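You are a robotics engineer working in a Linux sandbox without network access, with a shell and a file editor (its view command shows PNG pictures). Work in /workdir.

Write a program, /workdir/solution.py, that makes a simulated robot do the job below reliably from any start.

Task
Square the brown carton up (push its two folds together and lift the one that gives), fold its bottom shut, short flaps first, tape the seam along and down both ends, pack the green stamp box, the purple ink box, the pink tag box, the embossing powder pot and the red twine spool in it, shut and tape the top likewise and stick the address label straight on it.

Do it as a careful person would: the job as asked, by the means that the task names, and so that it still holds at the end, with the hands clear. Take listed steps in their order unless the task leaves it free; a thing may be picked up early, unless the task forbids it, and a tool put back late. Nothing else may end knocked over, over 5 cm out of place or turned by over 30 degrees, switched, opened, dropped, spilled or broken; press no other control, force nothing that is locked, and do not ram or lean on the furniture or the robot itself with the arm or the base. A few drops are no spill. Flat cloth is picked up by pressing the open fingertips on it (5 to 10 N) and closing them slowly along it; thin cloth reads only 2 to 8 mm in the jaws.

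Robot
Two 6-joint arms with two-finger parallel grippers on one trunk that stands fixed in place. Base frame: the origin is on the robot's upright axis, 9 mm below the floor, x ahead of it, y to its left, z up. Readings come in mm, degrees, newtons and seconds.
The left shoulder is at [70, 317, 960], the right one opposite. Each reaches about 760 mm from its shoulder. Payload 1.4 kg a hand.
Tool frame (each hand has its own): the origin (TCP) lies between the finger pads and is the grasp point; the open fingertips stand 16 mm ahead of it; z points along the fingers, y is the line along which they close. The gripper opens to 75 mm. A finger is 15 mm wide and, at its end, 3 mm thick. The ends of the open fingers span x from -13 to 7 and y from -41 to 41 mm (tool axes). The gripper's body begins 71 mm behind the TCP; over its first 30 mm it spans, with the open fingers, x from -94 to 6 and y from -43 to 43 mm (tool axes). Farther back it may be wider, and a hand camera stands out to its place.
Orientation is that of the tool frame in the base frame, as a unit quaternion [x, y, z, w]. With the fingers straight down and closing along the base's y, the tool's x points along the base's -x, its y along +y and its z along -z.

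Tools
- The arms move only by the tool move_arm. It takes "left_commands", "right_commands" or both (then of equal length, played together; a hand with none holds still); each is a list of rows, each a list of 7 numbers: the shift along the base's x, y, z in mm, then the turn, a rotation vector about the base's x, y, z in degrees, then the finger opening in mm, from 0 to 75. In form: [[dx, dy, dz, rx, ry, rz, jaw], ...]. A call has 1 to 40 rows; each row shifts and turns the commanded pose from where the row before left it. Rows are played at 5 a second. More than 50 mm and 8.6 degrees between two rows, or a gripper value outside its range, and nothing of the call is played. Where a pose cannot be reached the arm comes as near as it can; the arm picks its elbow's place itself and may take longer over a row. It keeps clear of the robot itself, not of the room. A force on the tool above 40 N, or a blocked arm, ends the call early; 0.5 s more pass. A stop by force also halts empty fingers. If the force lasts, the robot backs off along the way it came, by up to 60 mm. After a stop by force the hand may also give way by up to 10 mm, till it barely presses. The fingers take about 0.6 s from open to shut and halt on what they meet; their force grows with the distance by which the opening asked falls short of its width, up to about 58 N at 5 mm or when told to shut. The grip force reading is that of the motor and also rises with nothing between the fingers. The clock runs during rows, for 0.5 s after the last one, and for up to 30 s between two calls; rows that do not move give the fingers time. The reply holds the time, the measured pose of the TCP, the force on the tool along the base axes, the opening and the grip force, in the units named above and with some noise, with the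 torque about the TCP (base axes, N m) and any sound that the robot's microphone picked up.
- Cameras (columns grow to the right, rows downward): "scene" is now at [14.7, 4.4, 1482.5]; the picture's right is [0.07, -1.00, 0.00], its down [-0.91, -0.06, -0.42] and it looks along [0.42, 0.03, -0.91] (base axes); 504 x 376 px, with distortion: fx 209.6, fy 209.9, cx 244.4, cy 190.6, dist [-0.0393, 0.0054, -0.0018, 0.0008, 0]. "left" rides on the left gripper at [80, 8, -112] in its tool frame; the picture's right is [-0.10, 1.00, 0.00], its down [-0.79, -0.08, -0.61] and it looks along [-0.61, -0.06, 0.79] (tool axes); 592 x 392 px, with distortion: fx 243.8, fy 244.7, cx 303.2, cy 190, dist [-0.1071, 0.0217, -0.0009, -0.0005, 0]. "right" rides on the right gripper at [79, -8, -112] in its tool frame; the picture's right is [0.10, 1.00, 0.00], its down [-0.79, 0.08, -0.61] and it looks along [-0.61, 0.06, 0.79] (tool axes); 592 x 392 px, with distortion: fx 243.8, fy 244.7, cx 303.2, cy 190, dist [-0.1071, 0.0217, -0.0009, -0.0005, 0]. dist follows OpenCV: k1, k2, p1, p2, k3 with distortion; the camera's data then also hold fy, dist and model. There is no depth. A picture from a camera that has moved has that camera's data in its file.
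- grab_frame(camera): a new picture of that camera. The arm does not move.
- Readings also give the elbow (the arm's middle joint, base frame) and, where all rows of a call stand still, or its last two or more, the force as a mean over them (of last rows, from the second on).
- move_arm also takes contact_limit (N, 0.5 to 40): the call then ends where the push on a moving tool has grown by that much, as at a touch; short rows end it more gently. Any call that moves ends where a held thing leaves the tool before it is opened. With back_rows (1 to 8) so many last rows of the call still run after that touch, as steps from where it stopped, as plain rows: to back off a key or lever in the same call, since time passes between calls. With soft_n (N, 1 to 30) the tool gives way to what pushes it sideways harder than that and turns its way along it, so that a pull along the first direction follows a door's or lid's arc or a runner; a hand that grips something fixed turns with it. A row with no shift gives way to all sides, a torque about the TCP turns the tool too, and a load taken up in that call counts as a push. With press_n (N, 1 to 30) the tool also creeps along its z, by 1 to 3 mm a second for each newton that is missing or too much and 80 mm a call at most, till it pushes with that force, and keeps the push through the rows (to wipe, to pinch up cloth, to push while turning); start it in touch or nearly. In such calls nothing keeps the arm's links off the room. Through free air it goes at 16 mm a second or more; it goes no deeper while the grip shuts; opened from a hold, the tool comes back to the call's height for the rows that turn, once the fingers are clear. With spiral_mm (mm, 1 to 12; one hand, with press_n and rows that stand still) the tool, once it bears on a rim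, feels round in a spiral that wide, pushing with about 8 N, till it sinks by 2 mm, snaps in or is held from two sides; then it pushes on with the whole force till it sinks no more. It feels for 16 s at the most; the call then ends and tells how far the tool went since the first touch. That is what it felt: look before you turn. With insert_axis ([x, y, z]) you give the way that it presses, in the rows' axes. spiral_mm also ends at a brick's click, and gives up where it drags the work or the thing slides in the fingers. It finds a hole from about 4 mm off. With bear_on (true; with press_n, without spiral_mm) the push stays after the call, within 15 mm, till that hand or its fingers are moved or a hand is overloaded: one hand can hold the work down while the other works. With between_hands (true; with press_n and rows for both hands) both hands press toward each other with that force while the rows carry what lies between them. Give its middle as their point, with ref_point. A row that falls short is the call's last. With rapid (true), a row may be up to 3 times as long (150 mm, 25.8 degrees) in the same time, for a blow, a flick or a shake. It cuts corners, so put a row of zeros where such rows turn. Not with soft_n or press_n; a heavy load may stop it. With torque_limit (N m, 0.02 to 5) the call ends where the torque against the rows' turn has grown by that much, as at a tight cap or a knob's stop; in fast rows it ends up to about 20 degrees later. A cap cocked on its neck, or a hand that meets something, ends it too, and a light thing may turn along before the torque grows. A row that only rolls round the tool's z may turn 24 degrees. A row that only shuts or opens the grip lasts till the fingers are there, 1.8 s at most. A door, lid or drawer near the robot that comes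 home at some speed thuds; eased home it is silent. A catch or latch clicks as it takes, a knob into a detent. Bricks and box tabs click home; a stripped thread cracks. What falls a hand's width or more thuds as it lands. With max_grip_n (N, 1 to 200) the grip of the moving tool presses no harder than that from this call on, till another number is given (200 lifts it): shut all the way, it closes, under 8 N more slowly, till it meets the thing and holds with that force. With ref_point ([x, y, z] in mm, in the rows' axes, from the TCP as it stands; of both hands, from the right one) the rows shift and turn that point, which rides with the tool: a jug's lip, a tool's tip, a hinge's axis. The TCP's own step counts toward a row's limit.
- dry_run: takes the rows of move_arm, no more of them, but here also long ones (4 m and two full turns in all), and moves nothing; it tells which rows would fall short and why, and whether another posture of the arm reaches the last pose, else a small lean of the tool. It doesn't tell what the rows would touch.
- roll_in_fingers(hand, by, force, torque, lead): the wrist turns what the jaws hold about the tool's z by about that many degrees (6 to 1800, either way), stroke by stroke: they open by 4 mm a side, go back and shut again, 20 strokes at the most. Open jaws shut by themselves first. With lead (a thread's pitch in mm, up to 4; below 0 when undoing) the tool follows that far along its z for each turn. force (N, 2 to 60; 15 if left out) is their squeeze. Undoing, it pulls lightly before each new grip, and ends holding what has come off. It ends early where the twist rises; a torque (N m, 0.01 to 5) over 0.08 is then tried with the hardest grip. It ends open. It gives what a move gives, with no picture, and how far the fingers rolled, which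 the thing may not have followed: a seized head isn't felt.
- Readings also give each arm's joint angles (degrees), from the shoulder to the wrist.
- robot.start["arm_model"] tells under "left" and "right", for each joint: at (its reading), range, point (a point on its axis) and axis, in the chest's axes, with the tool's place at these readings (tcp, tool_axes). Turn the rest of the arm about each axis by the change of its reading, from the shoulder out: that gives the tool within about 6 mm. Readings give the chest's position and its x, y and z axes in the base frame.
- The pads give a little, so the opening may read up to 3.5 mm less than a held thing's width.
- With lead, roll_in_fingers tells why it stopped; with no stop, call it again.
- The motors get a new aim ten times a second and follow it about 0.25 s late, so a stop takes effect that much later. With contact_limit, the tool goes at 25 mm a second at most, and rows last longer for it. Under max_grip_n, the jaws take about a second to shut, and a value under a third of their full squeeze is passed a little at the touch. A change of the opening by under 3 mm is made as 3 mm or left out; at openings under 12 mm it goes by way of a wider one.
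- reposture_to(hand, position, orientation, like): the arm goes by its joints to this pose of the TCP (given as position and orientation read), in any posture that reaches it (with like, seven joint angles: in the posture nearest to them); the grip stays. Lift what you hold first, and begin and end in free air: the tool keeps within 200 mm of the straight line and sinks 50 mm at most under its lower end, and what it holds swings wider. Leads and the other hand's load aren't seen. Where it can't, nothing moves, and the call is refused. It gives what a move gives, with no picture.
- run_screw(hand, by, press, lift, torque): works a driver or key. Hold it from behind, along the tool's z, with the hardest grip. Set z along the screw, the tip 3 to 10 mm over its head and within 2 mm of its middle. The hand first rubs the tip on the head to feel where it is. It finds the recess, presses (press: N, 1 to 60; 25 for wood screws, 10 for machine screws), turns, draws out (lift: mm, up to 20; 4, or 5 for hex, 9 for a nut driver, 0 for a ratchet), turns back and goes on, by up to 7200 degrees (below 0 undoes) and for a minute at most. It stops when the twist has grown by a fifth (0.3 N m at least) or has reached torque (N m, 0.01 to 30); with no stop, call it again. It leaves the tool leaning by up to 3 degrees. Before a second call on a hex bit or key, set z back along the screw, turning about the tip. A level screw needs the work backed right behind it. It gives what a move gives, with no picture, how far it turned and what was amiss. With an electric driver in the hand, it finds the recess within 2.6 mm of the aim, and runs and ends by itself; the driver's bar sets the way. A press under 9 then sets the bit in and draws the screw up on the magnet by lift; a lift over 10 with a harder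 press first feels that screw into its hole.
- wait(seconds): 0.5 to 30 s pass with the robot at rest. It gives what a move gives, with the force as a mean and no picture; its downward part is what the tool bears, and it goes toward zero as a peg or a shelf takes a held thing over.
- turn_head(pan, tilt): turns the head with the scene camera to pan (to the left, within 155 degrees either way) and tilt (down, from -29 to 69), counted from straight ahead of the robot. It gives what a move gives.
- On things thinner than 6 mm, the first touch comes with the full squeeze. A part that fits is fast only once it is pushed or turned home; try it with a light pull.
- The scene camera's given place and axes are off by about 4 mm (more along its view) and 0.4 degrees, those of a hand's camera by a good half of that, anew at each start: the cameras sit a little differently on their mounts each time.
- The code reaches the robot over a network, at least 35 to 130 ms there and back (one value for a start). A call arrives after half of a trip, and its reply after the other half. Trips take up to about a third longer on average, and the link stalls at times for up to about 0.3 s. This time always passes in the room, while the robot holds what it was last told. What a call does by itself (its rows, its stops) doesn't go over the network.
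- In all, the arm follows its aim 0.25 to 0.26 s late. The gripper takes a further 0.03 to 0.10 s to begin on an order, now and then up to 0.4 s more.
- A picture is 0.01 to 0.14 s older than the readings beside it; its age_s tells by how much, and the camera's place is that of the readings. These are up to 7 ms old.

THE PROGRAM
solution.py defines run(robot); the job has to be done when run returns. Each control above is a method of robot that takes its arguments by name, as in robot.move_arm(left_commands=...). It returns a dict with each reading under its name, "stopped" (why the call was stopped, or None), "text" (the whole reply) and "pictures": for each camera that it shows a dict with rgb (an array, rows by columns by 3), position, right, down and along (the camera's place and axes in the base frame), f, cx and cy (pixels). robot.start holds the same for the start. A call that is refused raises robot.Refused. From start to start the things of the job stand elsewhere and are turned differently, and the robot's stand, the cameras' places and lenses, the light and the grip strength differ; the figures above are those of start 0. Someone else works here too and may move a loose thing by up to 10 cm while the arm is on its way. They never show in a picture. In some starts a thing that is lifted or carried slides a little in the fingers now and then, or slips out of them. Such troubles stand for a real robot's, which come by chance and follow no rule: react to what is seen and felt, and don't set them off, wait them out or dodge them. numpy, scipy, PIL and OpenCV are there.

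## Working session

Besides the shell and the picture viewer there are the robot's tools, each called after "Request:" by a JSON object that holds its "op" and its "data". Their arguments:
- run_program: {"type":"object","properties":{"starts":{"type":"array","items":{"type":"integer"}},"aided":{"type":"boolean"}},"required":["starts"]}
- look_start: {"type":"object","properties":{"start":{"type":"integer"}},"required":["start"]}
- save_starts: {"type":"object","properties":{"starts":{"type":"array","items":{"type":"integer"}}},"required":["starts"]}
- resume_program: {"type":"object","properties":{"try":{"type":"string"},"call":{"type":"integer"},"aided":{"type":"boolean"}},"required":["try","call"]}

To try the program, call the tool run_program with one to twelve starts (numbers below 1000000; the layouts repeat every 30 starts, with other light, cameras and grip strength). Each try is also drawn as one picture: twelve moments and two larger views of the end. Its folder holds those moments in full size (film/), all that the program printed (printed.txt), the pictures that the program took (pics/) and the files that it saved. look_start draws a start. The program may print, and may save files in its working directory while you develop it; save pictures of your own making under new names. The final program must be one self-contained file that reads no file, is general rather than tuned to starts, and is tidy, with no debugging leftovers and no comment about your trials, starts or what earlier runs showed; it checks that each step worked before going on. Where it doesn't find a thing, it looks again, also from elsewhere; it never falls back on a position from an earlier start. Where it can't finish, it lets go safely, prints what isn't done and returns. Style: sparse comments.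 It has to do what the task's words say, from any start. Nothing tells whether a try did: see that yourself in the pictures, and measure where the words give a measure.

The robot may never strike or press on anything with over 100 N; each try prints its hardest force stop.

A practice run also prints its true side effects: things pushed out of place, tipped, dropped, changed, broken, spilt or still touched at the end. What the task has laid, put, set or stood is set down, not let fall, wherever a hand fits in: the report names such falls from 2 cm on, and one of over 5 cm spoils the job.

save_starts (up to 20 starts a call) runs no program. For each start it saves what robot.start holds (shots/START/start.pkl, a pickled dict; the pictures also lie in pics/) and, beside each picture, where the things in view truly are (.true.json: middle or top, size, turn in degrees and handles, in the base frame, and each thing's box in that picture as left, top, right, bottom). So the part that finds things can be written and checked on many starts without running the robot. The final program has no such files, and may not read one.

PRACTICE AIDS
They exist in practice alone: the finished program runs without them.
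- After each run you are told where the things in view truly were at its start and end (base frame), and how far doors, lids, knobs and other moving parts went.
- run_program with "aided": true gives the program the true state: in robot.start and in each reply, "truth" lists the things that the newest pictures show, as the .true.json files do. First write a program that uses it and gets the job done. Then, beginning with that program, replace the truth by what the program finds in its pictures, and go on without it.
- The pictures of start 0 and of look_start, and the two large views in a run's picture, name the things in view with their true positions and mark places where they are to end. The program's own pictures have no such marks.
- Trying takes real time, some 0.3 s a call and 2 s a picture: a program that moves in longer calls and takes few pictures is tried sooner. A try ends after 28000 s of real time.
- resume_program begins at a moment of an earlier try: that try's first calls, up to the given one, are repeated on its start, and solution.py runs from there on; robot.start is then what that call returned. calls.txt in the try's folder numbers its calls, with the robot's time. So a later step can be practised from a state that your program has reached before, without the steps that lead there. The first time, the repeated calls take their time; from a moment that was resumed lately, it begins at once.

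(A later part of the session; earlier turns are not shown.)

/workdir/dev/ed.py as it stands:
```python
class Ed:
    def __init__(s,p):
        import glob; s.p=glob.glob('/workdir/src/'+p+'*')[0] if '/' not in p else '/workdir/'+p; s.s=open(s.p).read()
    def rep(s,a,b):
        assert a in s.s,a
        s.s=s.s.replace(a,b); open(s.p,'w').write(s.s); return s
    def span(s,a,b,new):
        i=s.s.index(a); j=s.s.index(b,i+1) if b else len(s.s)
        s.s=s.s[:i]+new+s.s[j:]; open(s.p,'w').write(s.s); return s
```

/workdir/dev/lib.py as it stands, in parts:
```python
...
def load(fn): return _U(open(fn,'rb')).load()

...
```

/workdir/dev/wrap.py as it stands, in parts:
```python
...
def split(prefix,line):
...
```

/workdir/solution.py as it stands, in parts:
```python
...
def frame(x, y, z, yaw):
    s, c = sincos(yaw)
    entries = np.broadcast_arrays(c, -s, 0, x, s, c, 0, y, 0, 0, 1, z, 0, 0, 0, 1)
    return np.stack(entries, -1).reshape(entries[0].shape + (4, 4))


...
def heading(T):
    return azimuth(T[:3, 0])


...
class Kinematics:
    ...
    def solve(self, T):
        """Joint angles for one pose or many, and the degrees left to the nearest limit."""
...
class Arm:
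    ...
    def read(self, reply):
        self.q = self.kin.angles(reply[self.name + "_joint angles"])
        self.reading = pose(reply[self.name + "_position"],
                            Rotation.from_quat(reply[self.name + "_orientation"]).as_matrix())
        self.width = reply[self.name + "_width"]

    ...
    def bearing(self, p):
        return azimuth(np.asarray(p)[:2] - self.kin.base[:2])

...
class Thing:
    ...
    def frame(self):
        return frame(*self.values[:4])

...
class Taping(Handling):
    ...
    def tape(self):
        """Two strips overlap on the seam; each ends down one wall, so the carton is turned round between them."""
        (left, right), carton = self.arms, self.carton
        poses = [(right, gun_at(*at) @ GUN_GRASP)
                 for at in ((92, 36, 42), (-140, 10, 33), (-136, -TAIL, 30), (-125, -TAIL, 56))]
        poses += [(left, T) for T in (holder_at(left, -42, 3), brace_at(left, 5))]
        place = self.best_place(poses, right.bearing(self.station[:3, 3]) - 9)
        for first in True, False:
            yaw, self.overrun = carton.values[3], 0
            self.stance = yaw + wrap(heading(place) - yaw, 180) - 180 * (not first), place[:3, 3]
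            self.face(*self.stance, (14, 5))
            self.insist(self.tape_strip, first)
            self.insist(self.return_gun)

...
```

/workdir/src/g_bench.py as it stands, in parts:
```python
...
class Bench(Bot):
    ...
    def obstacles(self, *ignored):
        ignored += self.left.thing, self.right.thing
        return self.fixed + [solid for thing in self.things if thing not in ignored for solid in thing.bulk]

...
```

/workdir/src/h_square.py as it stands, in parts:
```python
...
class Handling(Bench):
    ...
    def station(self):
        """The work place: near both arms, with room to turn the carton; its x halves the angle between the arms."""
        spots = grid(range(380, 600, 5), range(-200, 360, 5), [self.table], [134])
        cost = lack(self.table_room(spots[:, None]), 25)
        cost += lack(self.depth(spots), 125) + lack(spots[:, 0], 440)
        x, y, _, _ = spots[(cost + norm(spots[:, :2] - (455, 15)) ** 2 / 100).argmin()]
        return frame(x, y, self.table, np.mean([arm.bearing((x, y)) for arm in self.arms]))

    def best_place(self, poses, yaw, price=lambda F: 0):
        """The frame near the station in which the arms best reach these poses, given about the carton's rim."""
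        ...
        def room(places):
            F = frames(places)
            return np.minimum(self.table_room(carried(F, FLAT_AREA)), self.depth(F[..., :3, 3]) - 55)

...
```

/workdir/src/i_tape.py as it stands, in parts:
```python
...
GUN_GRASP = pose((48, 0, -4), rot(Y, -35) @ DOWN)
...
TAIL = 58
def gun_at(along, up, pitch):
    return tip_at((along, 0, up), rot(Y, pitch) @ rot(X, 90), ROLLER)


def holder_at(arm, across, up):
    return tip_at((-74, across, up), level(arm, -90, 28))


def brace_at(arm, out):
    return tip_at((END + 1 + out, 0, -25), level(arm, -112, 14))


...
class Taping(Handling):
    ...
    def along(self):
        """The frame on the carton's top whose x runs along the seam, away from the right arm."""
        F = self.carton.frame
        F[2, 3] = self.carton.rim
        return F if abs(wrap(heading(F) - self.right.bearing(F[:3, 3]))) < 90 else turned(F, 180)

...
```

```bash
cd /workdir; md5sum solution.py old/final_115.py; grep -h "fit carton" runs/114*/log.txt | awk '{print $1,$7,$8,$10}' | tr '\n' ';'; echo; grep -n "def best_place" -A24 src/h_square.py src/g_bench.py | cut -d- -f3-; grep -n "def faces" -A5 src/*.py | cut -d- -f3-; sed -n 39,44p src/i_tape.py; cat > dev/e114.py <<'E'
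exec(open('/workdir/dev/lib.py').read())
log=lambda *a:None
seen=set()
for d in sorted(glob.glob('/workdir/runs/1*_start*/state8.pkl'))[::-1]:
    n=int(d.split('start')[1].split('/')[0])
    if n%30 in seen: continue
    seen.add(n%30); job=load(d)[0]; left,right=job.arms
    poses=[(right,gun_at(*at)@GUN_GRASP) for at in ((92,36,42),(-140,10,33),(-136,-TAIL,30),(-125,-TAIL,56))]+[(left,T) for T in (holder_at(left,-42,3),brace_at(left,5))]
    P=job.best_place(poses,right.bearing(job.station[:3,3])-9); P=frame(*P[:2,3],job.along()[2,3],heading(P)); out=[]
    for dx,yaw in (0,0),(-15,0),(-15,-5),(-15,5),(-30,0):
        q,m=right.kin.solve(P@frame(dx,0,0,yaw)@gun_at(-125,-TAIL,30)@GUN_GRASP); out.append('%d/%d'%(right.room(q,jaw=21),m))
    print(n%30,P[:2,3].round(),round(heading(P)),*out)
E
python3 dev/e114.py | sort -n
```

```text
fdf252211e87edba752df8f4b0ebe805  solution.py
fdf252211e87edba752df8f4b0ebe805  old/final_115.py
458 [439.2 -44.2 84.5;463 [484.4 -45.3 41.3;465 [484.3 -45.5 41.1;470 [489.9 -53.4 28.5;483 [490.2 -53 28.8;494 [478.3 -58.3 24.6;502 [442.9 -75.5 26.5;516 [442.1 -75.3 26.6;521 [490.8 -54.2 27.7;534 [492.6 -53.2 28;545 [483.8 -60.3 26;553 [484.5 -61 26.3;561 [483.3 -47.7 19.6;574 [516.5 -45 21.5;586 [515.4 -44.5 21.8;591 [493 -51.9 -47.5;593 [493.5 -51.6 -47.9;598 [487.4 -48.6 -139.4;600 [488.6 -47.8 -140;605 [490.1 -55.3 -150.7;618 [493.1 -54.6 -150.1;627 [491.9 -54.4 -150.2;637 [491.2 -53.7 -149.7;
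src/h_square.py:53:    def best_place(self, poses, yaw, price=lambda F: 0):
        """The frame near the station in which the arms best reach these poses, given about the carton's rim."""
        steps = grid(range(-60, 100, 12), range(-96, 100, 12), [0], range(-20, 21, 4))
        F = frame(*(steps + (*self.station[:2, 3], self.carton.rim, yaw)).T)
        cost = price(F) + norm(steps / (20, 20, 1, 5)) ** 2 + lack(self.depth(F[:, :3, 3]), 115) + lack(F[:, 0, 3], 435)
        cost += lack(self.table_room(carried(F, grid([0], [0], [-100], [134]))), 15)
        for arm, T in poses:
            q, margin = arm.kin.solve(F @ T)
            room = arm.room(q, self.obstacles(self.carton), jaw=0)
            cost += lack(margin, 12) + lack(room, 20) / 4 + 3 * lack(room, 6)
        log("  place", cost.min(), steps[cost.argmin()])
        return F[cost.argmin()]

    def across(self):
        """The carton's frame with y along its length and x away from the robot."""
        F = frame(*self.carton.values[:2], self.table, self.carton.values[3] + 90)
        return F if F[:3, 0] @ self.station[:3, 0] > 0 else turned(F, 180)

    def leaning(self, arm, y, z, lean=LEAN):
        """A fingertip at a fold, pointing down and inward; a cramped right hand tilts away from the tape gun."""
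        back = np.interp(z, (30, 110), (8, 0)) * (self.cramped and arm is self.right)
        return tip_at((0, y, z), rot(Y, -back) @ rot(X, -arm.side * lean) @ DOWN, TIP + (3 - 5 * arm.side) * Y)

    def slide_at(self, F):
        """How far the left fold is to travel while the carton opens."""
src/h_square.py:351:    def faces(self, seam, place, slack):
        return norm(self.carton.values[:2] - place[:2]) < slack[0] and abs(seam - self.carton.values[3]) < slack[1]

    def face(self, seam, place=None, slack=(10, 3.5)):
        """Turns and slides the standing carton till its seam has this heading and its middle this place."""
        def path():
    def along(self):
        """The frame on the carton's top whose x runs along the seam, away from the right arm."""
        F = self.carton.frame
        F[2, 3] = self.carton.rim
        return F if abs(wrap(heading(F) - self.right.bearing(F[:3, 3]))) < 90 else turned(F, 180)

0 [445. 135.] 41 65/18 55/15 39/7 68/14 44/12
3 [455.  15.] 33 33/14 18/14 23/4 16/17 3/15
4 [455.  27.] 34 33/14 20/14 28/2 15/17 7/15
5 [467.  15.] 30 43/12 29/11 26/-1 20/15 17/10
6 [455.  75.] 34 56/13 44/11 29/1 50/14 33/8
7 [440. 160.] 41 70/22 60/20 42/13 74/16 49/17
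8 [455.  27.] 34 33/14 19/14 22/2 17/16 5/14
9 [481.   5.] 30 35/14 20/14 29/1 22/16 7/14
10 [452.  55.] 34 46/13 35/11 19/0 30/14 24/10
11 [455.  15.] 33 29/14 16/14 21/4 12/18 3/15
12 [450.  63.] 35 53/14 42/12 29/0 36/14 30/10
13 [487.  30.] 31 48/12 35/11 33/0 35/14 22/9
14 [455.  25.] 34 34/14 21/14 30/6 18/17 9/15
15 [467.   3.] 30 33/14 19/13 20/0 15/16 4/13
16 [493. -57.] 29 15/18 3/19 3/15 13/15 -7/21
17 [546.  30.] 31 100/15 90/14 90/18 83/14 78/14
18 [479. -61.] 31 17/19 5/21 4/16 21/12 -5/22
19 [450.  80.] 34 54/14 42/11 26/2 47/14 32/9
20 [457.  65.] 34 60/15 48/12 33/2 52/14 36/10
23 [440. 120.] 38 58/18 47/15 30/7 61/15 36/12
24 [475.  20.] 33 37/14 24/15 25/5 26/17 10/15
29 [433. 115.] 42 67/16 56/16 39/9 61/14 46/15
```

```bash
cd /workdir && cat > dev/e114.py <<'E'
exec(open('/workdir/dev/lib.py').read())
C=[]; log=lambda *a:C.append(a[1])
for st in 4,8:
  seen=set()
  for d in sorted(glob.glob(f'/workdir/runs/*_start*/state{st}.pkl'))[::-1]:
    n=int(d.split('start')[1].split('/')[0])
    if n%30 in seen: continue
    try: job=load(d)[0]; left,right=job.arms
    except Exception: continue
    seen.add(n%30); out=[]; Ps=[]
    for far in -136,-152:
        poses=[(right,gun_at(*at)@GUN_GRASP) for at in ((92,36,42),(-140,10,33),(far,-TAIL,30),(-125,-TAIL,56))]+[(left,T) for T in (holder_at(left,-42,3),brace_at(left,5))]
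        try: P=job.best_place(poses,right.bearing(job.station[:3,3])-9)
        except Exception: break
        Ps.append(P); out+=['|',P[:2,3].round(),round(heading(P)),'c%d'%C[-1]]
        for arm,T in (right,frame(-15,0,0,0)@gun_at(-125,-TAIL,30)@GUN_GRASP),(right,frame(-15,0,0,-5)@gun_at(-125,-TAIL,30)@GUN_GRASP),poses[0],poses[4],poses[5]:
            q,m=arm.kin.solve(P@T); out.append('%d/%d'%(arm.room(q,job.obstacles(job.carton),jaw=0),m))
    if len(Ps)==2 and abs(Ps[0]-Ps[1]).max()>.01: print(st,n%30,*out)
E
python3 dev/e114.py | sort -n -k1 -k2
```

```text
4 9 | [457.   5.] 30 c0 17/14 39/5 187/24 141/41 131/17 | [469.  -7.] 26 c2 27/13 52/1 192/26 150/44 105/16
4 16 | [445. -45.] 21 c15 14/8 15/-2 188/27 135/44 91/15 | [445. -33.] 21 c53 28/4 16/-4 185/28 135/45 90/14
4 18 | [443. -73.] 19 c64 4/12 18/0 172/26 122/42 29/12 | [479. -61.] 23 c180 15/15 36/10 128/24 150/42 11/4
4 21 | [478. -45.] 26 c9 10/15 36/13 170/23 157/41 54/16 | [490. -33.] 26 c13 29/14 51/11 163/24 165/43 44/8
4 26 | [450.  20.] 31 c0 24/15 46/3 185/26 134/40 43/17 | [450.  32.] 31 c0 35/12 57/2 182/26 134/40 37/16
4 27 | [445. -75.] 17 c91 12/11 16/0 193/26 125/43 72/8 | [505. -63.] 25 c211 19/15 39/14 133/18 156/41 47/0
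8 1 | [455.  38.] 32 c0 32/12 27/0 190/25 97/37 120/16 | [467.  50.] 32 c0 46/13 36/2 196/26 109/38 103/15
8 2 | [467.  15.] 29 c0 28/11 30/0 184/25 114/42 60/16 | [467.  27.] 33 c1 32/14 38/6 179/24 115/40 54/18
8 3 | [455.  15.] 33 c0 18/14 23/4 179/23 106/39 51/19 | [467.  27.] 33 c1 34/14 34/5 186/23 118/40 51/18
8 4 | [455.  27.] 34 c1 20/14 29/2 137/24 103/39 23/18 | [455.  39.] 34 c2 29/14 29/0 139/24 103/37 22/17
8 5 | [467.  15.] 30 c0 29/11 26/-1 194/25 104/41 42/17 | [467.  27.] 34 c1 30/14 37/6 189/24 105/39 59/18
8 6 | [455.  75.] 34 c0 48/11 31/1 192/26 98/32 97/15 | [467.  75.] 34 c0 58/14 41/4 196/26 109/35 99/15
8 8 | [455.  27.] 34 c1 19/14 23/2 166/24 94/38 49/18 | [479.  15.] 30 c1 31/13 31/0 154/25 116/42 49/17
8 9 | [481.   5.] 30 c3 20/14 29/1 160/24 131/42 79/17 | [493.   5.] 30 c6 30/14 35/4 147/24 142/42 80/17
8 10 | [452.  55.] 34 c0 38/11 21/0 194/25 104/37 92/16 | [440.  67.] 38 c1 33/14 25/4 189/24 94/33 80/17
8 11 | [455.  15.] 33 c0 16/14 21/4 181/23 101/39 79/19 | [467.  27.] 33 c1 31/14 32/5 188/24 113/40 79/18
8 12 | [450.  63.] 35 c0 42/12 31/0 193/25 105/36 110/16 | [462.  75.] 35 c0 56/13 41/3 196/26 117/38 100/15
8 13 | [487.  30.] 31 c0 35/11 33/0 191/25 134/44 92/11 | [475.  42.] 35 c1 33/14 36/3 186/24 130/42 84/17
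8 14 | [455.  25.] 34 c0 21/14 30/6 159/24 107/38 37/18 | [455.  37.] 34 c1 30/14 36/4 161/24 107/37 33/17
8 15 | [467.   3.] 30 c0 19/13 20/0 189/24 114/41 51/18 | [467.  27.] 34 c1 31/14 33/5 189/23 115/40 50/18
8 16 | [493. -57.] 29 c86 3/19 3/15 127/21 146/40 49/11 | [505. -57.] 33 c128 20/17 11/18 99/20 146/37 49/17
8 18 | [479. -61.] 31 c132 5/21 4/16 65/21 121/36 21/23 | [479. -61.] 35 c223 18/14 3/20 50/14 122/34 33/26
8 19 | [450.  80.] 34 c0 46/11 28/2 145/27 99/32 32/14 | [462.  80.] 34 c0 57/14 39/5 132/26 104/35 21/14
8 20 | [457.  65.] 34 c0 50/12 33/2 197/26 96/33 46/15 | [445.  65.] 38 c0 46/14 36/7 198/24 86/30 81/17
8 21 | [502. -45.] 30 c3 15/17 19/14 105/21 142/39 28/14 | [514. -21.] 34 c8 38/17 36/14 84/16 134/39 32/21
8 22 | [467.  15.] 29 c0 23/11 24/-1 183/25 123/43 72/16 | [479.  15.] 29 c1 29/14 34/1 184/25 125/44 60/14
8 24 | [475.  20.] 33 c0 24/15 25/5 180/24 120/40 107/18 | [487.  20.] 33 c1 33/15 32/8 181/23 127/41 96/18
8 25 | [450. 115.] 38 c0 53/12 34/4 184/27 107/31 102/14 | [462. 115.] 38 c0 59/16 45/7 190/26 118/33 92/14
8 26 | [462.  20.] 35 c1 18/15 19/7 174/23 111/38 38/19 | [462.  44.] 35 c2 31/15 32/3 185/25 110/37 27/17
8 27 | [505. -63.] 29 c15 18/19 16/15 90/21 131/38 45/14 | [517. -63.] 29 c46 27/18 25/15 79/18 135/38 33/6
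8 28 | [500. -47.] 30 c11 18/18 13/15 156/21 146/39 66/11 | [500. -35.] 34 c22 27/20 21/16 150/21 141/37 56/23
```

```bash
cd /workdir && sed -i 's/-136,-152/-136,-145/; s/if n%30 in seen: continue/if n%30 in seen or n%30 not in (16,18,21,27,28): continue/; s/ and abs(Ps\[0\]-Ps\[1\]).max()>.01//' dev/e114.py && python3 dev/e114.py | sort -n -k1 -k2
```

```text
4 16 | [445. -45.] 21 c15 14/8 15/-2 188/27 135/44 91/15 | [445. -45.] 21 c34 14/8 15/-2 188/27 135/44 91/15
4 18 | [443. -73.] 19 c64 4/12 18/0 172/26 122/42 29/12 | [491. -61.] 27 c117 9/17 25/14 100/22 156/39 12/11
4 21 | [478. -45.] 26 c9 10/15 36/13 170/23 157/41 54/16 | [466. -45.] 22 c11 27/14 42/2 198/26 150/44 45/8
4 27 | [445. -75.] 17 c91 12/11 16/0 193/26 125/43 72/8 | [445. -75.] 17 c128 12/11 16/0 193/26 125/43 72/8
4 28 | [452. -35.] 22 c16 13/8 29/-2 184/27 129/44 95/14 | [452. -35.] 22 c34 13/8 29/-2 184/27 129/44 95/14
8 16 | [493. -57.] 29 c86 3/19 3/15 127/21 146/40 49/11 | [505. -57.] 33 c114 20/17 11/18 99/20 146/37 49/17
8 18 | [479. -61.] 31 c132 5/21 4/16 65/21 121/36 21/23 | [491. -49.] 31 c204 17/18 19/15 57/21 125/37 12/22
8 21 | [502. -45.] 30 c3 15/17 19/14 105/21 142/39 28/14 | [502. -33.] 30 c6 20/16 27/14 109/22 135/40 29/15
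8 27 | [505. -63.] 29 c15 18/19 16/15 90/21 131/38 45/14 | [505. -63.] 29 c23 18/19 16/15 90/21 131/38 45/14
8 28 | [500. -47.] 30 c11 18/18 13/15 156/21 146/39 66/11 | [500. -35.] 30 c13 21/17 18/15 162/22 139/40 61/11
```

```bash
cd /workdir && python3 - <<'E'
exec(open('/workdir/dev/ed.py').read())
Ed('i_').rep('(-136, -TAIL, 30)','(-145, -TAIL, 30)')
E
./final.py; cp solution.py old/final_115.py; md5sum solution.py; python3 -c "import solution"
```

```text
unused run
unused __missing__
2359 lines; longest 120
6eabe9678c75b97a79d1e6d59ecdc17b  solution.py
```

Request:
{"op": "run_program", "data": {"starts": [295,296,297,298,299,300,301,321,322,323,346,348]}}

```text
start 295: the program ran to its end; ended at 1134 s after 597 calls; force stops 0; side effects: none; picture: runs/115_start295/film.png
truly, at the start (base frame, mm): brown carton middle [468.0, 289.0, 734.0], turned -68.0 degrees; green stamp box middle [323.0, 593.0, 753.0], turned 62.0 degrees; brown carton inside top [426.0, 272.0, 811.0], turned -68.0 degrees; purple ink box middle [401.0, 552.0, 751.0], turned 62.0 degrees; pink tag box middle [480.0, 510.0, 749.0], turned 62.0 degrees; embossing powder pot middle [398.0, 646.0, 757.0], turned 62.0 degrees; red twine spool middle [482.0, 602.0, 758.0], turned 62.0 degrees; address label middle [622.0, -203.0, 808.0], turned -82.0 degrees; brown carton back bottom flap middle [443.0, 117.0, 743.0], turned to 0.0 degrees (shut 90.0, open 0.0); order goods board middle [421.0, 582.0, 737.0], turned 62.0 degrees; brown carton front bottom flap middle [385.0, 255.0, 734.0], turned to 0.0 degrees (shut 90.0, open 0.0); brown carton back wall middle [525.0, 151.0, 743.0], turned to 178.0 degrees (shut 90.0, open 0.0); brown carton left bottom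 flap middle [378.0, 285.0, 741.0], turned to 0.0 degrees (shut 90.0, open 0.0); red tape gun middle [564.0, -64.0, 761.0], turned 11.0 degrees; brown carton left wall middle [456.0, 317.0, 741.0], turned to 2.0 degrees (shut 90.0, open 0.0); brown carton back top flap middle [607.0, 184.0, 743.0], turned to 0.0 degrees (shut 90.0, open 0.0)
truly, at the end (base frame, mm): brown carton middle [509.0, 58.0, 786.0], turned -141.0 degrees; address label middle [484.0, 97.0, 838.0], turned -50.0 degrees
truly, parts that move: brown carton back bottom flap turns from 90 (shut) to 0 (open) degrees: 0 at the start, -1.5 to 90.5 on the way, 89.7 at the end; brown carton front bottom flap turns from 90 (shut) to 0 (open) degrees: 0 at the start, -1.2 to 90.3 on the way, 89.7 at the end; brown carton back wall turns from 90 (shut) to 0 (open) degrees: 178 at the start, 45 to 178 on the way, 90.2 at the end; brown carton left bottom flap turns from 90 (shut) to 0 (open) degrees: 0 at the start, 0 to 98.2 on the way, 89.7 at the end; brown carton left wall turns from 90 (shut) to 0 (open) degrees: 2 at the start, 2 to 135 on the way, 89.8 at the end; brown carton back top flap turns from 90 (shut) to 0 (open) degrees: 0 at the start, -1.1 to 90.8 on the way, 90.1 at the end; brown carton left top flap turns from 90 (shut) to 0 (open) degrees: 0 at the start, -98.9 to 97.9 on the way, 89.8 at the end; brown carton front top flap turns from 90 (shut) to 0 (open) degrees: 0 at the start, -0.1 to 90.3 on the way, 90.1 at the end
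The carton is packed, taped and labelled.

start 296: the program ran to its end; ended at 1157 s after 605 calls; force stops 0; side effects: none; picture: runs/115_start296/film.png
truly, at the start (base frame, mm): green stamp box middle [287.0, 346.0, 762.0], turned 115.0 degrees; brown carton inside top [382.0, 128.0, 819.0], turned -91.0 degrees; purple ink box middle [367.0, 382.0, 760.0], turned 115.0 degrees; pink tag box middle [449.0, 420.0, 758.0], turned 115.0 degrees; embossing powder pot middle [291.0, 438.0, 766.0], turned 115.0 degrees; red twine spool middle [378.0, 477.0, 767.0], turned 115.0 degrees; address label middle [578.0, -385.0, 816.0], turned -60.0 degrees; brown carton back bottom flap middle [334.0, -21.0, 752.0], turned to 0.0 degrees (shut 90.0, open 0.0); brown carton back wall middle [423.0, -23.0, 752.0], turned to 178.0 degrees (shut 90.0, open 0.0); brown carton front bottom flap middle [337.0, 129.0, 742.0], turned to 0.0 degrees (shut 90.0, open 0.0); brown carton left bottom flap middle [342.0, 159.0, 749.0], turned to 0.0 degrees (shut 90.0, open 0.0); brown carton left wall middle [427.0, 157.0, 749.0], turned to 2.0 degrees (shut 90.0, open 0.0); brown carton back top flap middle [512.0, -25.0, 752.0], turned to 0.0 degrees (shut 90.0, open 0.0); order goods board middle [356.0, 417.0, 746.0], turned 115.0 degrees; brown carton front top flap middle [515.0, 125.0, 742.0], turned to 0.0 degrees (shut 90.0, open 0.0); red tape gun middle [491.0, -202.0, 770.0], turned 15.0 degrees
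truly, at the end (base frame, mm): brown carton middle [511.0, -26.0, 794.0], turned -144.0 degrees; address label middle [484.0, 9.0, 846.0], turned -54.0 degrees
truly, parts that move: brown carton back bottom flap turns from 90 (shut) to 0 (open) degrees: 0 at the start, -0.8 to 90.5 on the way, 89.7 at the end; brown carton back wall turns from 90 (shut) to 0 (open) degrees: 178 at the start, 45 to 178 on the way, 90.3 at the end; brown carton front bottom flap turns from 90 (shut) to 0 (open) degrees: 0 at the start, -1.2 to 90.3 on the way, 89.7 at the end; brown carton left bottom flap turns from 90 (shut) to 0 (open) degrees: 0 at the start, 0 to 98.4 on the way, 89.7 at the end; brown carton left wall turns from 90 (shut) to 0 (open) degrees: 2 at the start, 2 to 111.5 on the way, 89.7 at the end; brown carton back top flap turns from 90 (shut) to 0 (open) degrees: 0 at the start, -1 to 90.7 on the way, 89.7 at the end; brown carton front top flap turns from 90 (shut) to 0 (open) degrees: 0 at the start, -1 to 90.2 on the way, 90 at the end; brown carton left top flap turns from 90 (shut) to 0 (open) degrees: 0 at the start, -91.9 to 96.1 on the way, 89.7 at the end
The carton is packed, taped and labelled.

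start 297: the program ran to its end; ended at 1155 s after 620 calls; force stops 0; side effects: none; picture: runs/115_start297/film.png
truly, at the start (base frame, mm): brown carton middle [433.0, -76.0, 732.0], turned -101.0 degrees; green stamp box middle [448.0, 135.0, 751.0], turned 122.0 degrees; brown carton inside top [390.0, -68.0, 809.0], turned -101.0 degrees; purple ink box middle [522.0, 182.0, 749.0], turned 122.0 degrees; pink tag box middle [598.0, 230.0, 747.0], turned 122.0 degrees; embossing powder pot middle [440.0, 227.0, 755.0], turned 122.0 degrees; red twine spool middle [520.0, 278.0, 756.0], turned 122.0 degrees; address label middle [292.0, -565.0, 806.0], turned -82.0 degrees; brown carton back bottom flap middle [318.0, -207.0, 741.0], turned to 0.0 degrees (shut 90.0, open 0.0); brown carton back wall middle [405.0, -223.0, 741.0], turned to 178.0 degrees (shut 90.0, open 0.0); brown carton front bottom flap middle [346.0, -60.0, 732.0], turned to 0.0 degrees (shut 90.0, open 0.0); brown carton left bottom flap middle [356.0, -31.0, 739.0], turned to 0.0 degrees (shut 90.0, open 0.0); brown carton left wall middle [439.0, -47.0, 739.0], turned to 2.0 degrees (shut 90.0, open 0.0); brown carton back top flap middle [493.0, -240.0, 741.0], turned to 0.0 degrees (shut 90.0, open 0.0); brown carton front top flap middle [521.0, -93.0, 732.0], turned to 0.0 degrees (shut 90.0, open 0.0); brown carton left top flap middle [522.0, -63.0, 739.0], turned to 0.0 degrees (shut 90.0, open 0.0)
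truly, at the end (base frame, mm): brown carton middle [546.0, -123.0, 784.0], turned -147.0 degrees; address label middle [522.0, -87.0, 837.0], turned -58.0 degrees
truly, parts that move: brown carton back bottom flap turns from 90 (shut) to 0 (open) degrees: 0 at the start, -2.5 to 90.5 on the way, 89.8 at the end; brown carton back wall turns from 90 (shut) to 0 (open) degrees: 178 at the start, 45 to 178 on the way, 90.3 at the end; brown carton front bottom flap turns from 90 (shut) to 0 (open) degrees: 0 at the start, -4.3 to 90.3 on the way, 89.8 at the end; brown carton left bottom flap turns from 90 (shut) to 0 (open) degrees: 0 at the start, 0 to 102.7 on the way, 89.7 at the end; brown carton left wall turns from 90 (shut) to 0 (open) degrees: 2 at the start, 2 to 107.8 on the way, 89.7 at the end; brown carton back top flap turns from 90 (shut) to 0 (open) degrees: 0 at the start, -1.2 to 90.5 on the way, 89.1 at the end; brown carton front top flap turns from 90 (shut) to 0 (open) degrees: 0 at the start, -0.7 to 90.3 on the way, 90.1 at the end; brown carton left top flap turns from 90 (shut) to 0 (open) degrees: 0 at the start, -92.3 to 92.8 on the way, 89.8 at the end
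The carton is packed, taped and labelled.

start 298: the program ran to its end; ended at 1261 s after 636 calls; force stops 0; side effects: none; picture: runs/115_start298/film.png
truly, at the start (base frame, mm): brown carton middle [482.0, -6.0, 737.0], turned -90.0 degrees; green stamp box middle [578.0, 224.0, 756.0], turned -147.0 degrees; brown carton inside top [437.0, -6.0, 813.0], turned -90.0 degrees; purple ink box middle [530.0, 297.0, 754.0], turned -147.0 degrees; pink tag box middle [480.0, 372.0, 752.0], turned -147.0 degrees; embossing powder pot middle [487.0, 213.0, 760.0], turned -147.0 degrees; red twine spool middle [434.0, 293.0, 761.0], turned -147.0 degrees; address label middle [478.0, -535.0, 810.0], turned -72.0 degrees; label feeder middle [502.0, -527.0, 772.0], turned -72.0 degrees; red tape gun middle [476.0, -329.0, 764.0], turned 0.0 degrees; brown carton right bottom flap middle [396.0, -186.0, 739.0], turned to -0.0 degrees (shut 90.0, open 0.0); brown carton right wall middle [481.0, -186.0, 739.0], turned to 2.0 degrees (shut 90.0, open 0.0); brown carton back bottom flap middle [392.0, -156.0, 746.0], turned to 0.0 degrees (shut 90.0, open 0.0); brown carton back wall middle [481.0, -156.0, 746.0], turned to 178.0 degrees (shut 90.0, open 0.0); order goods board middle [498.0, 281.0, 740.0], turned -147.0 degrees; brown carton back top flap middle [570.0, -156.0, 746.0], turned to 0.0 degrees (shut 90.0, open 0.0)
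truly, at the end (base frame, mm): brown carton middle [547.0, -96.0, 788.0], turned -147.0 degrees; address label middle [517.0, -59.0, 841.0], turned -57.0 degrees
truly, parts that move: brown carton right bottom flap turns from 90 (shut) to 0 (open) degrees: -0 at the start, -0 to 101.6 on the way, 89.7 at the end; brown carton right wall turns from 90 (shut) to 0 (open) degrees: 2 at the start, 2 to 135 on the way, 89.8 at the end; brown carton back bottom flap turns from 90 (shut) to 0 (open) degrees: 0 at the start, -1.1 to 90.7 on the way, 89.8 at the end; brown carton back wall turns from 90 (shut) to 0 (open) degrees: 178 at the start, 45 to 178 on the way, 90.2 at the end; brown carton back top flap turns from 90 (shut) to 0 (open) degrees: 0 at the start, -1.4 to 90.8 on the way, 89.4 at the end; brown carton left bottom flap turns from 90 (shut) to 0 (open) degrees: 0 at the start, 0 to 100.7 on the way, 89.7 at the end; brown carton front bottom flap turns from 90 (shut) to 0 (open) degrees: 0 at the start, -1.3 to 90.3 on the way, 89.8 at the end; brown carton left wall turns from 90 (shut) to 0 (open) degrees: 2 at the start, 2 to 109.5 on the way, 89.8 at the end
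The carton is packed, taped and labelled.

start 299: the program ran to its end; ended at 1112 s after 590 calls; force stops 0; side effects: none; picture: runs/115_start299/film.png
truly, at the start (base frame, mm): brown carton middle [390.0, 239.0, 746.0], turned -60.0 degrees; green stamp box middle [318.0, 425.0, 766.0], turned -174.0 degrees; brown carton inside top [351.0, 216.0, 823.0], turned -60.0 degrees; purple ink box middle [309.0, 513.0, 764.0], turned -174.0 degrees; pink tag box middle [300.0, 602.0, 762.0], turned -174.0 degrees; embossing powder pot middle [232.0, 459.0, 770.0], turned -174.0 degrees; red twine spool middle [223.0, 553.0, 771.0], turned -174.0 degrees; address label middle [513.0, -282.0, 820.0], turned -62.0 degrees; brown carton back bottom flap middle [389.0, 65.0, 755.0], turned to 0.0 degrees (shut 90.0, open 0.0); brown carton front bottom flap middle [313.0, 194.0, 746.0], turned to 0.0 degrees (shut 90.0, open 0.0); brown carton back wall middle [465.0, 110.0, 755.0], turned to 178.0 degrees (shut 90.0, open 0.0); brown carton left bottom flap middle [301.0, 222.0, 753.0], turned to 0.0 degrees (shut 90.0, open 0.0); brown carton left wall middle [374.0, 265.0, 753.0], turned to 2.0 degrees (shut 90.0, open 0.0); red tape gun middle [476.0, -116.0, 774.0], turned 16.0 degrees; order goods board middle [273.0, 513.0, 750.0], turned -174.0 degrees; brown carton left top flap middle [448.0, 308.0, 753.0], turned to 0.0 degrees (shut 90.0, open 0.0)
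truly, at the end (base frame, mm): brown carton middle [491.0, 49.0, 797.0], turned -140.0 degrees; address label middle [459.0, 82.0, 850.0], turned -49.0 degrees; brown carton back top flap middle [416.0, 138.0, 848.0], turned to 90.1 degrees (shut 90.0, open 0.0); brown carton right top flap middle [389.0, 64.0, 844.0], turned to 89.8 degrees (shut 90.0, open 0.0)
truly, parts that move: brown carton back bottom flap turns from 90 (shut) to 0 (open) degrees: 0 at the start, -2 to 90.5 on the way, 89.9 at the end; brown carton front bottom flap turns from 90 (shut) to 0 (open) degrees: 0 at the start, -1.7 to 90.3 on the way, 89.9 at the end; brown carton back wall turns from 90 (shut) to 0 (open) degrees: 178 at the start, 45 to 178 on the way, 90.3 at the end; brown carton left bottom flap turns from 90 (shut) to 0 (open) degrees: 0 at the start, 0 to 98.2 on the way, 89.7 at the end; brown carton left wall turns from 90 (shut) to 0 (open) degrees: 2 at the start, 2 to 135 on the way, 89.7 at the end; brown carton left top flap turns from 90 (shut) to 0 (open) degrees: 0 at the start, -96.2 to 95.6 on the way, 89.8 at the end; brown carton front top flap turns from 90 (shut) to 0 (open) degrees: 0 at the start, -0.7 to 90.3 on the way, 90.1 at the end; brown carton right bottom flap turns from 90 (shut) to 0 (open) degrees: -0 at the start, -0 to 98.1 on the way, 89.7 at the end
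The carton is packed, taped and labelled.

start 300: the program ran to its end; ended at 1203 s after 627 calls; force stops 0; side effects: none; picture: runs/115_start300/film.png
truly, at the start (base frame, mm): green stamp box middle [577.0, 557.0, 755.0], turned -91.0 degrees; brown carton inside top [423.0, 256.0, 813.0], turned -70.0 degrees; purple ink box middle [489.0, 559.0, 753.0], turned -91.0 degrees; pink tag box middle [399.0, 561.0, 751.0], turned -91.0 degrees; embossing powder pot middle [533.0, 476.0, 759.0], turned -91.0 degrees; red twine spool middle [438.0, 478.0, 760.0], turned -91.0 degrees; address label middle [540.0, -255.0, 810.0], turned -82.0 degrees; brown carton back bottom flap middle [434.0, 100.0, 745.0], turned to 0.0 degrees (shut 90.0, open 0.0); brown carton front bottom flap middle [382.0, 241.0, 736.0], turned to 0.0 degrees (shut 90.0, open 0.0); red tape gun middle [529.0, -58.0, 763.0], turned 1.0 degrees; brown carton back wall middle [517.0, 131.0, 745.0], turned to 178.0 degrees (shut 90.0, open 0.0); brown carton left bottom flap middle [375.0, 270.0, 743.0], turned to 0.0 degrees (shut 90.0, open 0.0); brown carton left wall middle [455.0, 300.0, 743.0], turned to 2.0 degrees (shut 90.0, open 0.0); order goods board middle [484.0, 523.0, 739.0], turned -91.0 degrees; brown carton back top flap middle [601.0, 162.0, 745.0], turned to 0.0 degrees (shut 90.0, open 0.0); label feeder middle [566.0, -252.0, 772.0], turned -82.0 degrees
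truly, at the end (base frame, mm): brown carton middle [501.0, 75.0, 787.0], turned -140.0 degrees; address label middle [472.0, 109.0, 840.0], turned -49.0 degrees
truly, parts that move: brown carton back bottom flap turns from 90 (shut) to 0 (open) degrees: 0 at the start, 0 to 90.5 on the way, 89.9 at the end; brown carton front bottom flap turns from 90 (shut) to 0 (open) degrees: 0 at the start, -0.4 to 90.3 on the way, 90 at the end; brown carton back wall turns from 90 (shut) to 0 (open) degrees: 178 at the start, 45 to 178 on the way, 90.3 at the end; brown carton left bottom flap turns from 90 (shut) to 0 (open) degrees: 0 at the start, 0 to 99 on the way, 89.7 at the end; brown carton left wall turns from 90 (shut) to 0 (open) degrees: 2 at the start, 2 to 110.8 on the way, 89.7 at the end; brown carton back top flap turns from 90 (shut) to 0 (open) degrees: 0 at the start, -1.4 to 90.8 on the way, 89.7 at the end; brown carton left top flap turns from 90 (shut) to 0 (open) degrees: 0 at the start, -94.2 to 98.1 on the way, 89.7 at the end; brown carton right bottom flap turns from 90 (shut) to 0 (open) degrees: -0 at the start, -0 to 98.6 on the way, 89.7 at the end
The carton is packed, taped and labelled.

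start 301: the program ran to its end; ended at 1242 s after 640 calls; force stops 0; side effects: none; picture: runs/115_start301/film.png
truly, at the start (base frame, mm): brown carton middle [505.0, 205.0, 749.0], turned -71.0 degrees; green stamp box middle [542.0, 563.0, 769.0], turned -65.0 degrees; brown carton inside top [463.0, 190.0, 826.0], turned -71.0 degrees; purple ink box middle [462.0, 526.0, 767.0], turned -65.0 degrees; pink tag box middle [381.0, 487.0, 765.0], turned -65.0 degrees; embossing powder pot middle [539.0, 471.0, 773.0], turned -65.0 degrees; red twine spool middle [453.0, 430.0, 774.0], turned -65.0 degrees; address label middle [549.0, -327.0, 823.0], turned -72.0 degrees; order goods board middle [474.0, 491.0, 753.0], turned -65.0 degrees; brown carton back bottom flap middle [469.0, 34.0, 759.0], turned to 0.0 degrees (shut 90.0, open 0.0); brown carton right bottom flap middle [482.0, 7.0, 752.0], turned to -0.0 degrees (shut 90.0, open 0.0); brown carton front bottom flap middle [421.0, 176.0, 749.0], turned to 0.0 degrees (shut 90.0, open 0.0); brown carton left bottom flap middle [415.0, 206.0, 756.0], turned to 0.0 degrees (shut 90.0, open 0.0); brown carton back wall middle [553.0, 63.0, 759.0], turned to 178.0 degrees (shut 90.0, open 0.0); brown carton left wall middle [496.0, 233.0, 756.0], turned to 2.0 degrees (shut 90.0, open 0.0); red tape gun middle [547.0, -137.0, 777.0], turned 8.0 degrees
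truly, at the end (base frame, mm): brown carton middle [507.0, -15.0, 800.0], turned -148.0 degrees; address label middle [487.0, 27.0, 853.0], turned -57.0 degrees; brown carton back top flap middle [445.0, 83.0, 851.0], turned to 89.8 degrees (shut 90.0, open 0.0)
truly, parts that move: brown carton back bottom flap turns from 90 (shut) to 0 (open) degrees: 0 at the start, -1.3 to 90.3 on the way, 89.9 at the end; brown carton right bottom flap turns from 90 (shut) to 0 (open) degrees: -0 at the start, -0 to 98.6 on the way, 89.7 at the end; brown carton front bottom flap turns from 90 (shut) to 0 (open) degrees: 0 at the start, -1.1 to 90.3 on the way, 89.9 at the end; brown carton left bottom flap turns from 90 (shut) to 0 (open) degrees: 0 at the start, 0 to 98.4 on the way, 89.7 at the end; brown carton back wall turns from 90 (shut) to 0 (open) degrees: 178 at the start, 45 to 178 on the way, 90.2 at the end; brown carton left wall turns from 90 (shut) to 0 (open) degrees: 2 at the start, 2 to 112.2 on the way, 89.8 at the end; brown carton left top flap turns from 90 (shut) to 0 (open) degrees: 0 at the start, -94.1 to 98.1 on the way, 89.8 at the end; brown carton front top flap turns from 90 (shut) to 0 (open) degrees: 0 at the start, -1.2 to 90.3 on the way, 90.1 at the end
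The carton is packed, taped and labelled.

start 321: the program ran to its end; ended at 1107 s after 597 calls; force stops 0; side effects: none; picture: runs/115_start321/film.png
truly, at the start (base frame, mm): brown carton middle [409.0, -39.0, 733.0], turned -98.0 degrees; green stamp box middle [493.0, 349.0, 752.0], turned -43.0 degrees; brown carton inside top [365.0, -33.0, 810.0], turned -98.0 degrees; purple ink box middle [433.0, 285.0, 750.0], turned -43.0 degrees; pink tag box middle [371.0, 220.0, 748.0], turned -43.0 degrees; embossing powder pot middle [524.0, 263.0, 756.0], turned -43.0 degrees; red twine spool middle [459.0, 193.0, 757.0], turned -43.0 degrees; address label middle [364.0, -561.0, 807.0], turned -118.0 degrees; brown carton back bottom flap middle [301.0, -176.0, 742.0], turned to 0.0 degrees (shut 90.0, open 0.0); brown carton back wall middle [389.0, -188.0, 742.0], turned to 178.0 degrees (shut 90.0, open 0.0); brown carton front bottom flap middle [321.0, -27.0, 733.0], turned to 0.0 degrees (shut 90.0, open 0.0); brown carton left bottom flap middle [329.0, 2.0, 740.0], turned to 0.0 degrees (shut 90.0, open 0.0); brown carton left wall middle [413.0, -9.0, 740.0], turned to 2.0 degrees (shut 90.0, open 0.0); brown carton back top flap middle [477.0, -200.0, 742.0], turned to 0.0 degrees (shut 90.0, open 0.0); brown carton front top flap middle [497.0, -51.0, 733.0], turned to 0.0 degrees (shut 90.0, open 0.0); brown carton left top flap middle [498.0, -21.0, 740.0], turned to 0.0 degrees (shut 90.0, open 0.0)
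truly, at the end (base frame, mm): brown carton middle [538.0, -90.0, 784.0], turned -150.0 degrees; address label middle [509.0, -55.0, 837.0], turned -60.0 degrees
truly, parts that move: brown carton back bottom flap turns from 90 (shut) to 0 (open) degrees: 0 at the start, -1.5 to 90.5 on the way, 89.8 at the end; brown carton back wall turns from 90 (shut) to 0 (open) degrees: 178 at the start, 45 to 178 on the way, 90.3 at the end; brown carton front bottom flap turns from 90 (shut) to 0 (open) degrees: 0 at the start, -1.2 to 90.3 on the way, 89.8 at the end; brown carton left bottom flap turns from 90 (shut) to 0 (open) degrees: 0 at the start, 0 to 95.8 on the way, 89.7 at the end; brown carton left wall turns from 90 (shut) to 0 (open) degrees: 2 at the start, 2 to 108.4 on the way, 89.7 at the end; brown carton back top flap turns from 90 (shut) to 0 (open) degrees: 0 at the start, -1.2 to 90.8 on the way, 89.3 at the end; brown carton front top flap turns from 90 (shut) to 0 (open) degrees: 0 at the start, -0.9 to 90.3 on the way, 90.1 at the end; brown carton left top flap turns from 90 (shut) to 0 (open) degrees: 0 at the start, -92.3 to 98 on the way, 89.8 at the end
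The carton is packed, taped and labelled.

start 322: the program ran to its end; ended at 1124 s after 607 calls; force stops 0; side effects: none; picture: runs/115_start322/film.png
truly, at the start (base frame, mm): brown carton middle [427.0, 162.0, 743.0], turned -1.0 degrees; green stamp box middle [511.0, 445.0, 762.0], turned -84.0 degrees; brown carton inside top [426.0, 117.0, 819.0], turned -1.0 degrees; purple ink box middle [423.0, 436.0, 760.0], turned -84.0 degrees; pink tag box middle [334.0, 427.0, 758.0], turned -84.0 degrees; embossing powder pot middle [477.0, 360.0, 766.0], turned -84.0 degrees; red twine spool middle [383.0, 350.0, 767.0], turned -84.0 degrees; address label middle [491.0, -367.0, 816.0], turned -91.0 degrees; brown carton left bottom flap middle [396.0, 78.0, 749.0], turned to 0.0 degrees (shut 90.0, open 0.0); brown carton front bottom flap middle [426.0, 73.0, 743.0], turned to 0.0 degrees (shut 90.0, open 0.0); brown carton left wall middle [397.0, 162.0, 749.0], turned to 2.0 degrees (shut 90.0, open 0.0); brown carton left top flap middle [398.0, 247.0, 749.0], turned to 0.0 degrees (shut 90.0, open 0.0); brown carton front top flap middle [428.0, 251.0, 743.0], turned to 0.0 degrees (shut 90.0, open 0.0); brown carton back bottom flap middle [576.0, 71.0, 752.0], turned to 0.0 degrees (shut 90.0, open 0.0); red tape gun middle [515.0, -185.0, 770.0], turned 6.0 degrees; brown carton back wall middle [577.0, 160.0, 752.0], turned to 178.0 degrees (shut 90.0, open 0.0)
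truly, at the end (base frame, mm): brown carton middle [506.0, -34.0, 793.0], turned -146.0 degrees; address label middle [478.0, 2.0, 846.0], turned -56.0 degrees
truly, parts that move: brown carton left bottom flap turns from 90 (shut) to 0 (open) degrees: 0 at the start, 0 to 100.2 on the way, 89.7 at the end; brown carton front bottom flap turns from 90 (shut) to 0 (open) degrees: 0 at the start, -1.5 to 90.3 on the way, 90 at the end; brown carton left wall turns from 90 (shut) to 0 (open) degrees: 2 at the start, 2 to 109.3 on the way, 89.7 at the end; brown carton left top flap turns from 90 (shut) to 0 (open) degrees: 0 at the start, -92.9 to 94.4 on the way, 89.7 at the end; brown carton front top flap turns from 90 (shut) to 0 (open) degrees: 0 at the start, -0.8 to 90.3 on the way, 89.9 at the end; brown carton back bottom flap turns from 90 (shut) to 0 (open) degrees: 0 at the start, -1.5 to 90.5 on the way, 89.9 at the end; brown carton back wall turns from 90 (shut) to 0 (open) degrees: 178 at the start, 45 to 178 on the way, 90.3 at the end; brown carton back top flap turns from 90 (shut) to 0 (open) degrees: 0 at the start, -1.3 to 90.6 on the way, 89.7 at the end
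The carton is packed, taped and labelled.

start 323: the program ran to its end; ended at 1130 s after 600 calls; force stops 0; side effects: none; picture: runs/115_start323/film.png
truly, at the start (base frame, mm): brown carton middle [413.0, 216.0, 750.0], turned -67.0 degrees; green stamp box middle [441.0, 412.0, 769.0], turned -172.0 degrees; brown carton inside top [373.0, 198.0, 826.0], turned -67.0 degrees; purple ink box middle [429.0, 499.0, 767.0], turned -172.0 degrees; pink tag box middle [417.0, 589.0, 765.0], turned -172.0 degrees; embossing powder pot middle [354.0, 443.0, 773.0], turned -172.0 degrees; red twine spool middle [341.0, 537.0, 774.0], turned -172.0 degrees; address label middle [570.0, -276.0, 823.0], turned -61.0 degrees; brown carton back bottom flap middle [391.0, 43.0, 759.0], turned to 0.0 degrees (shut 90.0, open 0.0); brown carton front bottom flap middle [332.0, 181.0, 750.0], turned to 0.0 degrees (shut 90.0, open 0.0); brown carton left bottom flap middle [324.0, 210.0, 756.0], turned to 0.0 degrees (shut 90.0, open 0.0); brown carton back wall middle [473.0, 78.0, 759.0], turned to 178.0 degrees (shut 90.0, open 0.0); red tape gun middle [481.0, -89.0, 777.0], turned 5.0 degrees; brown carton left wall middle [402.0, 243.0, 756.0], turned to 2.0 degrees (shut 90.0, open 0.0); brown carton back top flap middle [554.0, 113.0, 759.0], turned to 0.0 degrees (shut 90.0, open 0.0); order goods board middle [393.0, 499.0, 753.0], turned -172.0 degrees
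truly, at the end (base frame, mm): brown carton middle [482.0, 61.0, 800.0], turned -142.0 degrees; address label middle [456.0, 97.0, 853.0], turned -52.0 degrees; brown carton right top flap middle [381.0, 80.0, 847.0], turned to 89.7 degrees (shut 90.0, open 0.0); brown carton back top flap middle [411.0, 152.0, 851.0], turned to 89.8 degrees (shut 90.0, open 0.0)
truly, parts that move: brown carton back bottom flap turns from 90 (shut) to 0 (open) degrees: 0 at the start, -1.5 to 90.5 on the way, 89.9 at the end; brown carton front bottom flap turns from 90 (shut) to 0 (open) degrees: 0 at the start, -1.3 to 90.3 on the way, 89.9 at the end; brown carton left bottom flap turns from 90 (shut) to 0 (open) degrees: 0 at the start, 0 to 99 on the way, 89.7 at the end; brown carton back wall turns from 90 (shut) to 0 (open) degrees: 178 at the start, 45 to 178 on the way, 90.3 at the end; brown carton left wall turns from 90 (shut) to 0 (open) degrees: 2 at the start, 2 to 106.7 on the way, 89.7 at the end; brown carton back top flap turns from 90 (shut) to 0 (open) degrees: 0 at the start, -1.2 to 90.7 on the way, 89.8 at the end; brown carton left top flap turns from 90 (shut) to 0 (open) degrees: 0 at the start, -97.6 to 96.9 on the way, 89.7 at the end; brown carton front top flap turns from 90 (shut) to 0 (open) degrees: 0 at the start, -0.1 to 90.3 on the way, 89.9 at the end
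The carton is packed, taped and labelled.

start 346: the program ran to its end; ended at 1167 s after 612 calls; force stops 0; side effects: none; picture: runs/115_start346/film.png
truly, at the start (base frame, mm): brown carton middle [480.0, -71.0, 745.0], turned -105.0 degrees; green stamp box middle [617.0, 190.0, 764.0], turned -114.0 degrees; brown carton inside top [437.0, -59.0, 821.0], turned -105.0 degrees; purple ink box middle [536.0, 226.0, 762.0], turned -114.0 degrees; pink tag box middle [454.0, 262.0, 760.0], turned -114.0 degrees; embossing powder pot middle [545.0, 132.0, 768.0], turned -114.0 degrees; red twine spool middle [458.0, 170.0, 769.0], turned -114.0 degrees; brown carton back bottom flap middle [357.0, -193.0, 754.0], turned to 0.0 degrees (shut 90.0, open 0.0); brown carton front bottom flap middle [394.0, -48.0, 745.0], turned to 0.0 degrees (shut 90.0, open 0.0); brown carton left bottom flap middle [406.0, -20.0, 751.0], turned to 0.0 degrees (shut 90.0, open 0.0); brown carton back wall middle [442.0, -216.0, 754.0], turned to 178.0 degrees (shut 90.0, open 0.0); brown carton left wall middle [488.0, -42.0, 751.0], turned to 2.0 degrees (shut 90.0, open 0.0); brown carton back top flap middle [528.0, -238.0, 754.0], turned to 0.0 degrees (shut 90.0, open 0.0); brown carton front top flap middle [566.0, -93.0, 745.0], turned to 0.0 degrees (shut 90.0, open 0.0); brown carton left top flap middle [570.0, -63.0, 751.0], turned to 0.0 degrees (shut 90.0, open 0.0); red tape gun middle [388.0, -388.0, 772.0], turned -3.0 degrees
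truly, at the end (base frame, mm): brown carton middle [544.0, -121.0, 796.0], turned -150.0 degrees; address label middle [519.0, -80.0, 849.0], turned -60.0 degrees; brown carton right top flap middle [446.0, -88.0, 843.0], turned to 89.7 degrees (shut 90.0, open 0.0)
truly, parts that move: brown carton back bottom flap turns from 90 (shut) to 0 (open) degrees: 0 at the start, -1.5 to 90.6 on the way, 89.7 at the end; brown carton front bottom flap turns from 90 (shut) to 0 (open) degrees: 0 at the start, -1.4 to 90.3 on the way, 89.7 at the end; brown carton left bottom flap turns from 90 (shut) to 0 (open) degrees: 0 at the start, 0 to 101.1 on the way, 89.7 at the end; brown carton back wall turns from 90 (shut) to 0 (open) degrees: 178 at the start, 45 to 178 on the way, 90.3 at the end; brown carton left wall turns from 90 (shut) to 0 (open) degrees: 2 at the start, 2 to 110 on the way, 89.7 at the end; brown carton back top flap turns from 90 (shut) to 0 (open) degrees: 0 at the start, -1 to 90.9 on the way, 89.1 at the end; brown carton front top flap turns from 90 (shut) to 0 (open) degrees: 0 at the start, -0.5 to 90.1 on the way, 89.8 at the end; brown carton left top flap turns from 90 (shut) to 0 (open) degrees: 0 at the start, -93.6 to 99 on the way, 89.7 at the end
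The carton is packed, taped and labelled.

start 348: the program ran to its end; ended at 1215 s after 641 calls; force stops 0; side effects: none; picture: runs/115_start348/film.png
truly, at the start (base frame, mm): brown carton middle [370.0, -49.0, 747.0], turned -95.0 degrees; green stamp box middle [428.0, 138.0, 766.0], turned 142.0 degrees; brown carton inside top [326.0, -45.0, 824.0], turned -95.0 degrees; purple ink box middle [482.0, 207.0, 764.0], turned 142.0 degrees; pink tag box middle [537.0, 279.0, 762.0], turned 142.0 degrees; embossing powder pot middle [389.0, 221.0, 770.0], turned 142.0 degrees; red twine spool middle [447.0, 296.0, 771.0], turned 142.0 degrees; address label middle [316.0, -568.0, 820.0], turned -100.0 degrees; red tape gun middle [314.0, -400.0, 774.0], turned -11.0 degrees; brown carton back bottom flap middle [270.0, -191.0, 756.0], turned to 0.0 degrees (shut 90.0, open 0.0); brown carton back wall middle [358.0, -198.0, 756.0], turned to 178.0 degrees (shut 90.0, open 0.0); brown carton back top flap middle [447.0, -205.0, 756.0], turned to 0.0 degrees (shut 90.0, open 0.0); label feeder middle [341.0, -573.0, 783.0], turned -100.0 degrees; brown carton front bottom flap middle [282.0, -42.0, 747.0], turned to 0.0 degrees (shut 90.0, open 0.0); brown carton left bottom flap middle [288.0, -12.0, 753.0], turned to 0.0 degrees (shut 90.0, open 0.0); brown carton left wall middle [372.0, -19.0, 753.0], turned to 2.0 degrees (shut 90.0, open 0.0)
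truly, at the end (base frame, mm): brown carton middle [555.0, -126.0, 798.0], turned -144.0 degrees; address label middle [525.0, -88.0, 851.0], turned -54.0 degrees
truly, parts that move: brown carton back bottom flap turns from 90 (shut) to 0 (open) degrees: 0 at the start, -1.5 to 90.4 on the way, 89.8 at the end; brown carton back wall turns from 90 (shut) to 0 (open) degrees: 178 at the start, 45 to 178 on the way, 90.2 at the end; brown carton back top flap turns from 90 (shut) to 0 (open) degrees: 0 at the start, -1.2 to 90.7 on the way, 89.5 at the end; brown carton front bottom flap turns from 90 (shut) to 0 (open) degrees: 0 at the start, -1.4 to 90.3 on the way, 89.8 at the end; brown carton left bottom flap turns from 90 (shut) to 0 (open) degrees: 0 at the start, 0 to 96.2 on the way, 89.7 at the end; brown carton left wall turns from 90 (shut) to 0 (open) degrees: 2 at the start, 2 to 135 on the way, 89.8 at the end; brown carton front top flap turns from 90 (shut) to 0 (open) degrees: 0 at the start, -1.2 to 90.3 on the way, 90.1 at the end; brown carton left top flap turns from 90 (shut) to 0 (open) degrees: 0 at the start, -94.8 to 97.4 on the way, 89.8 at the end
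The carton is packed, taped and labelled.
```

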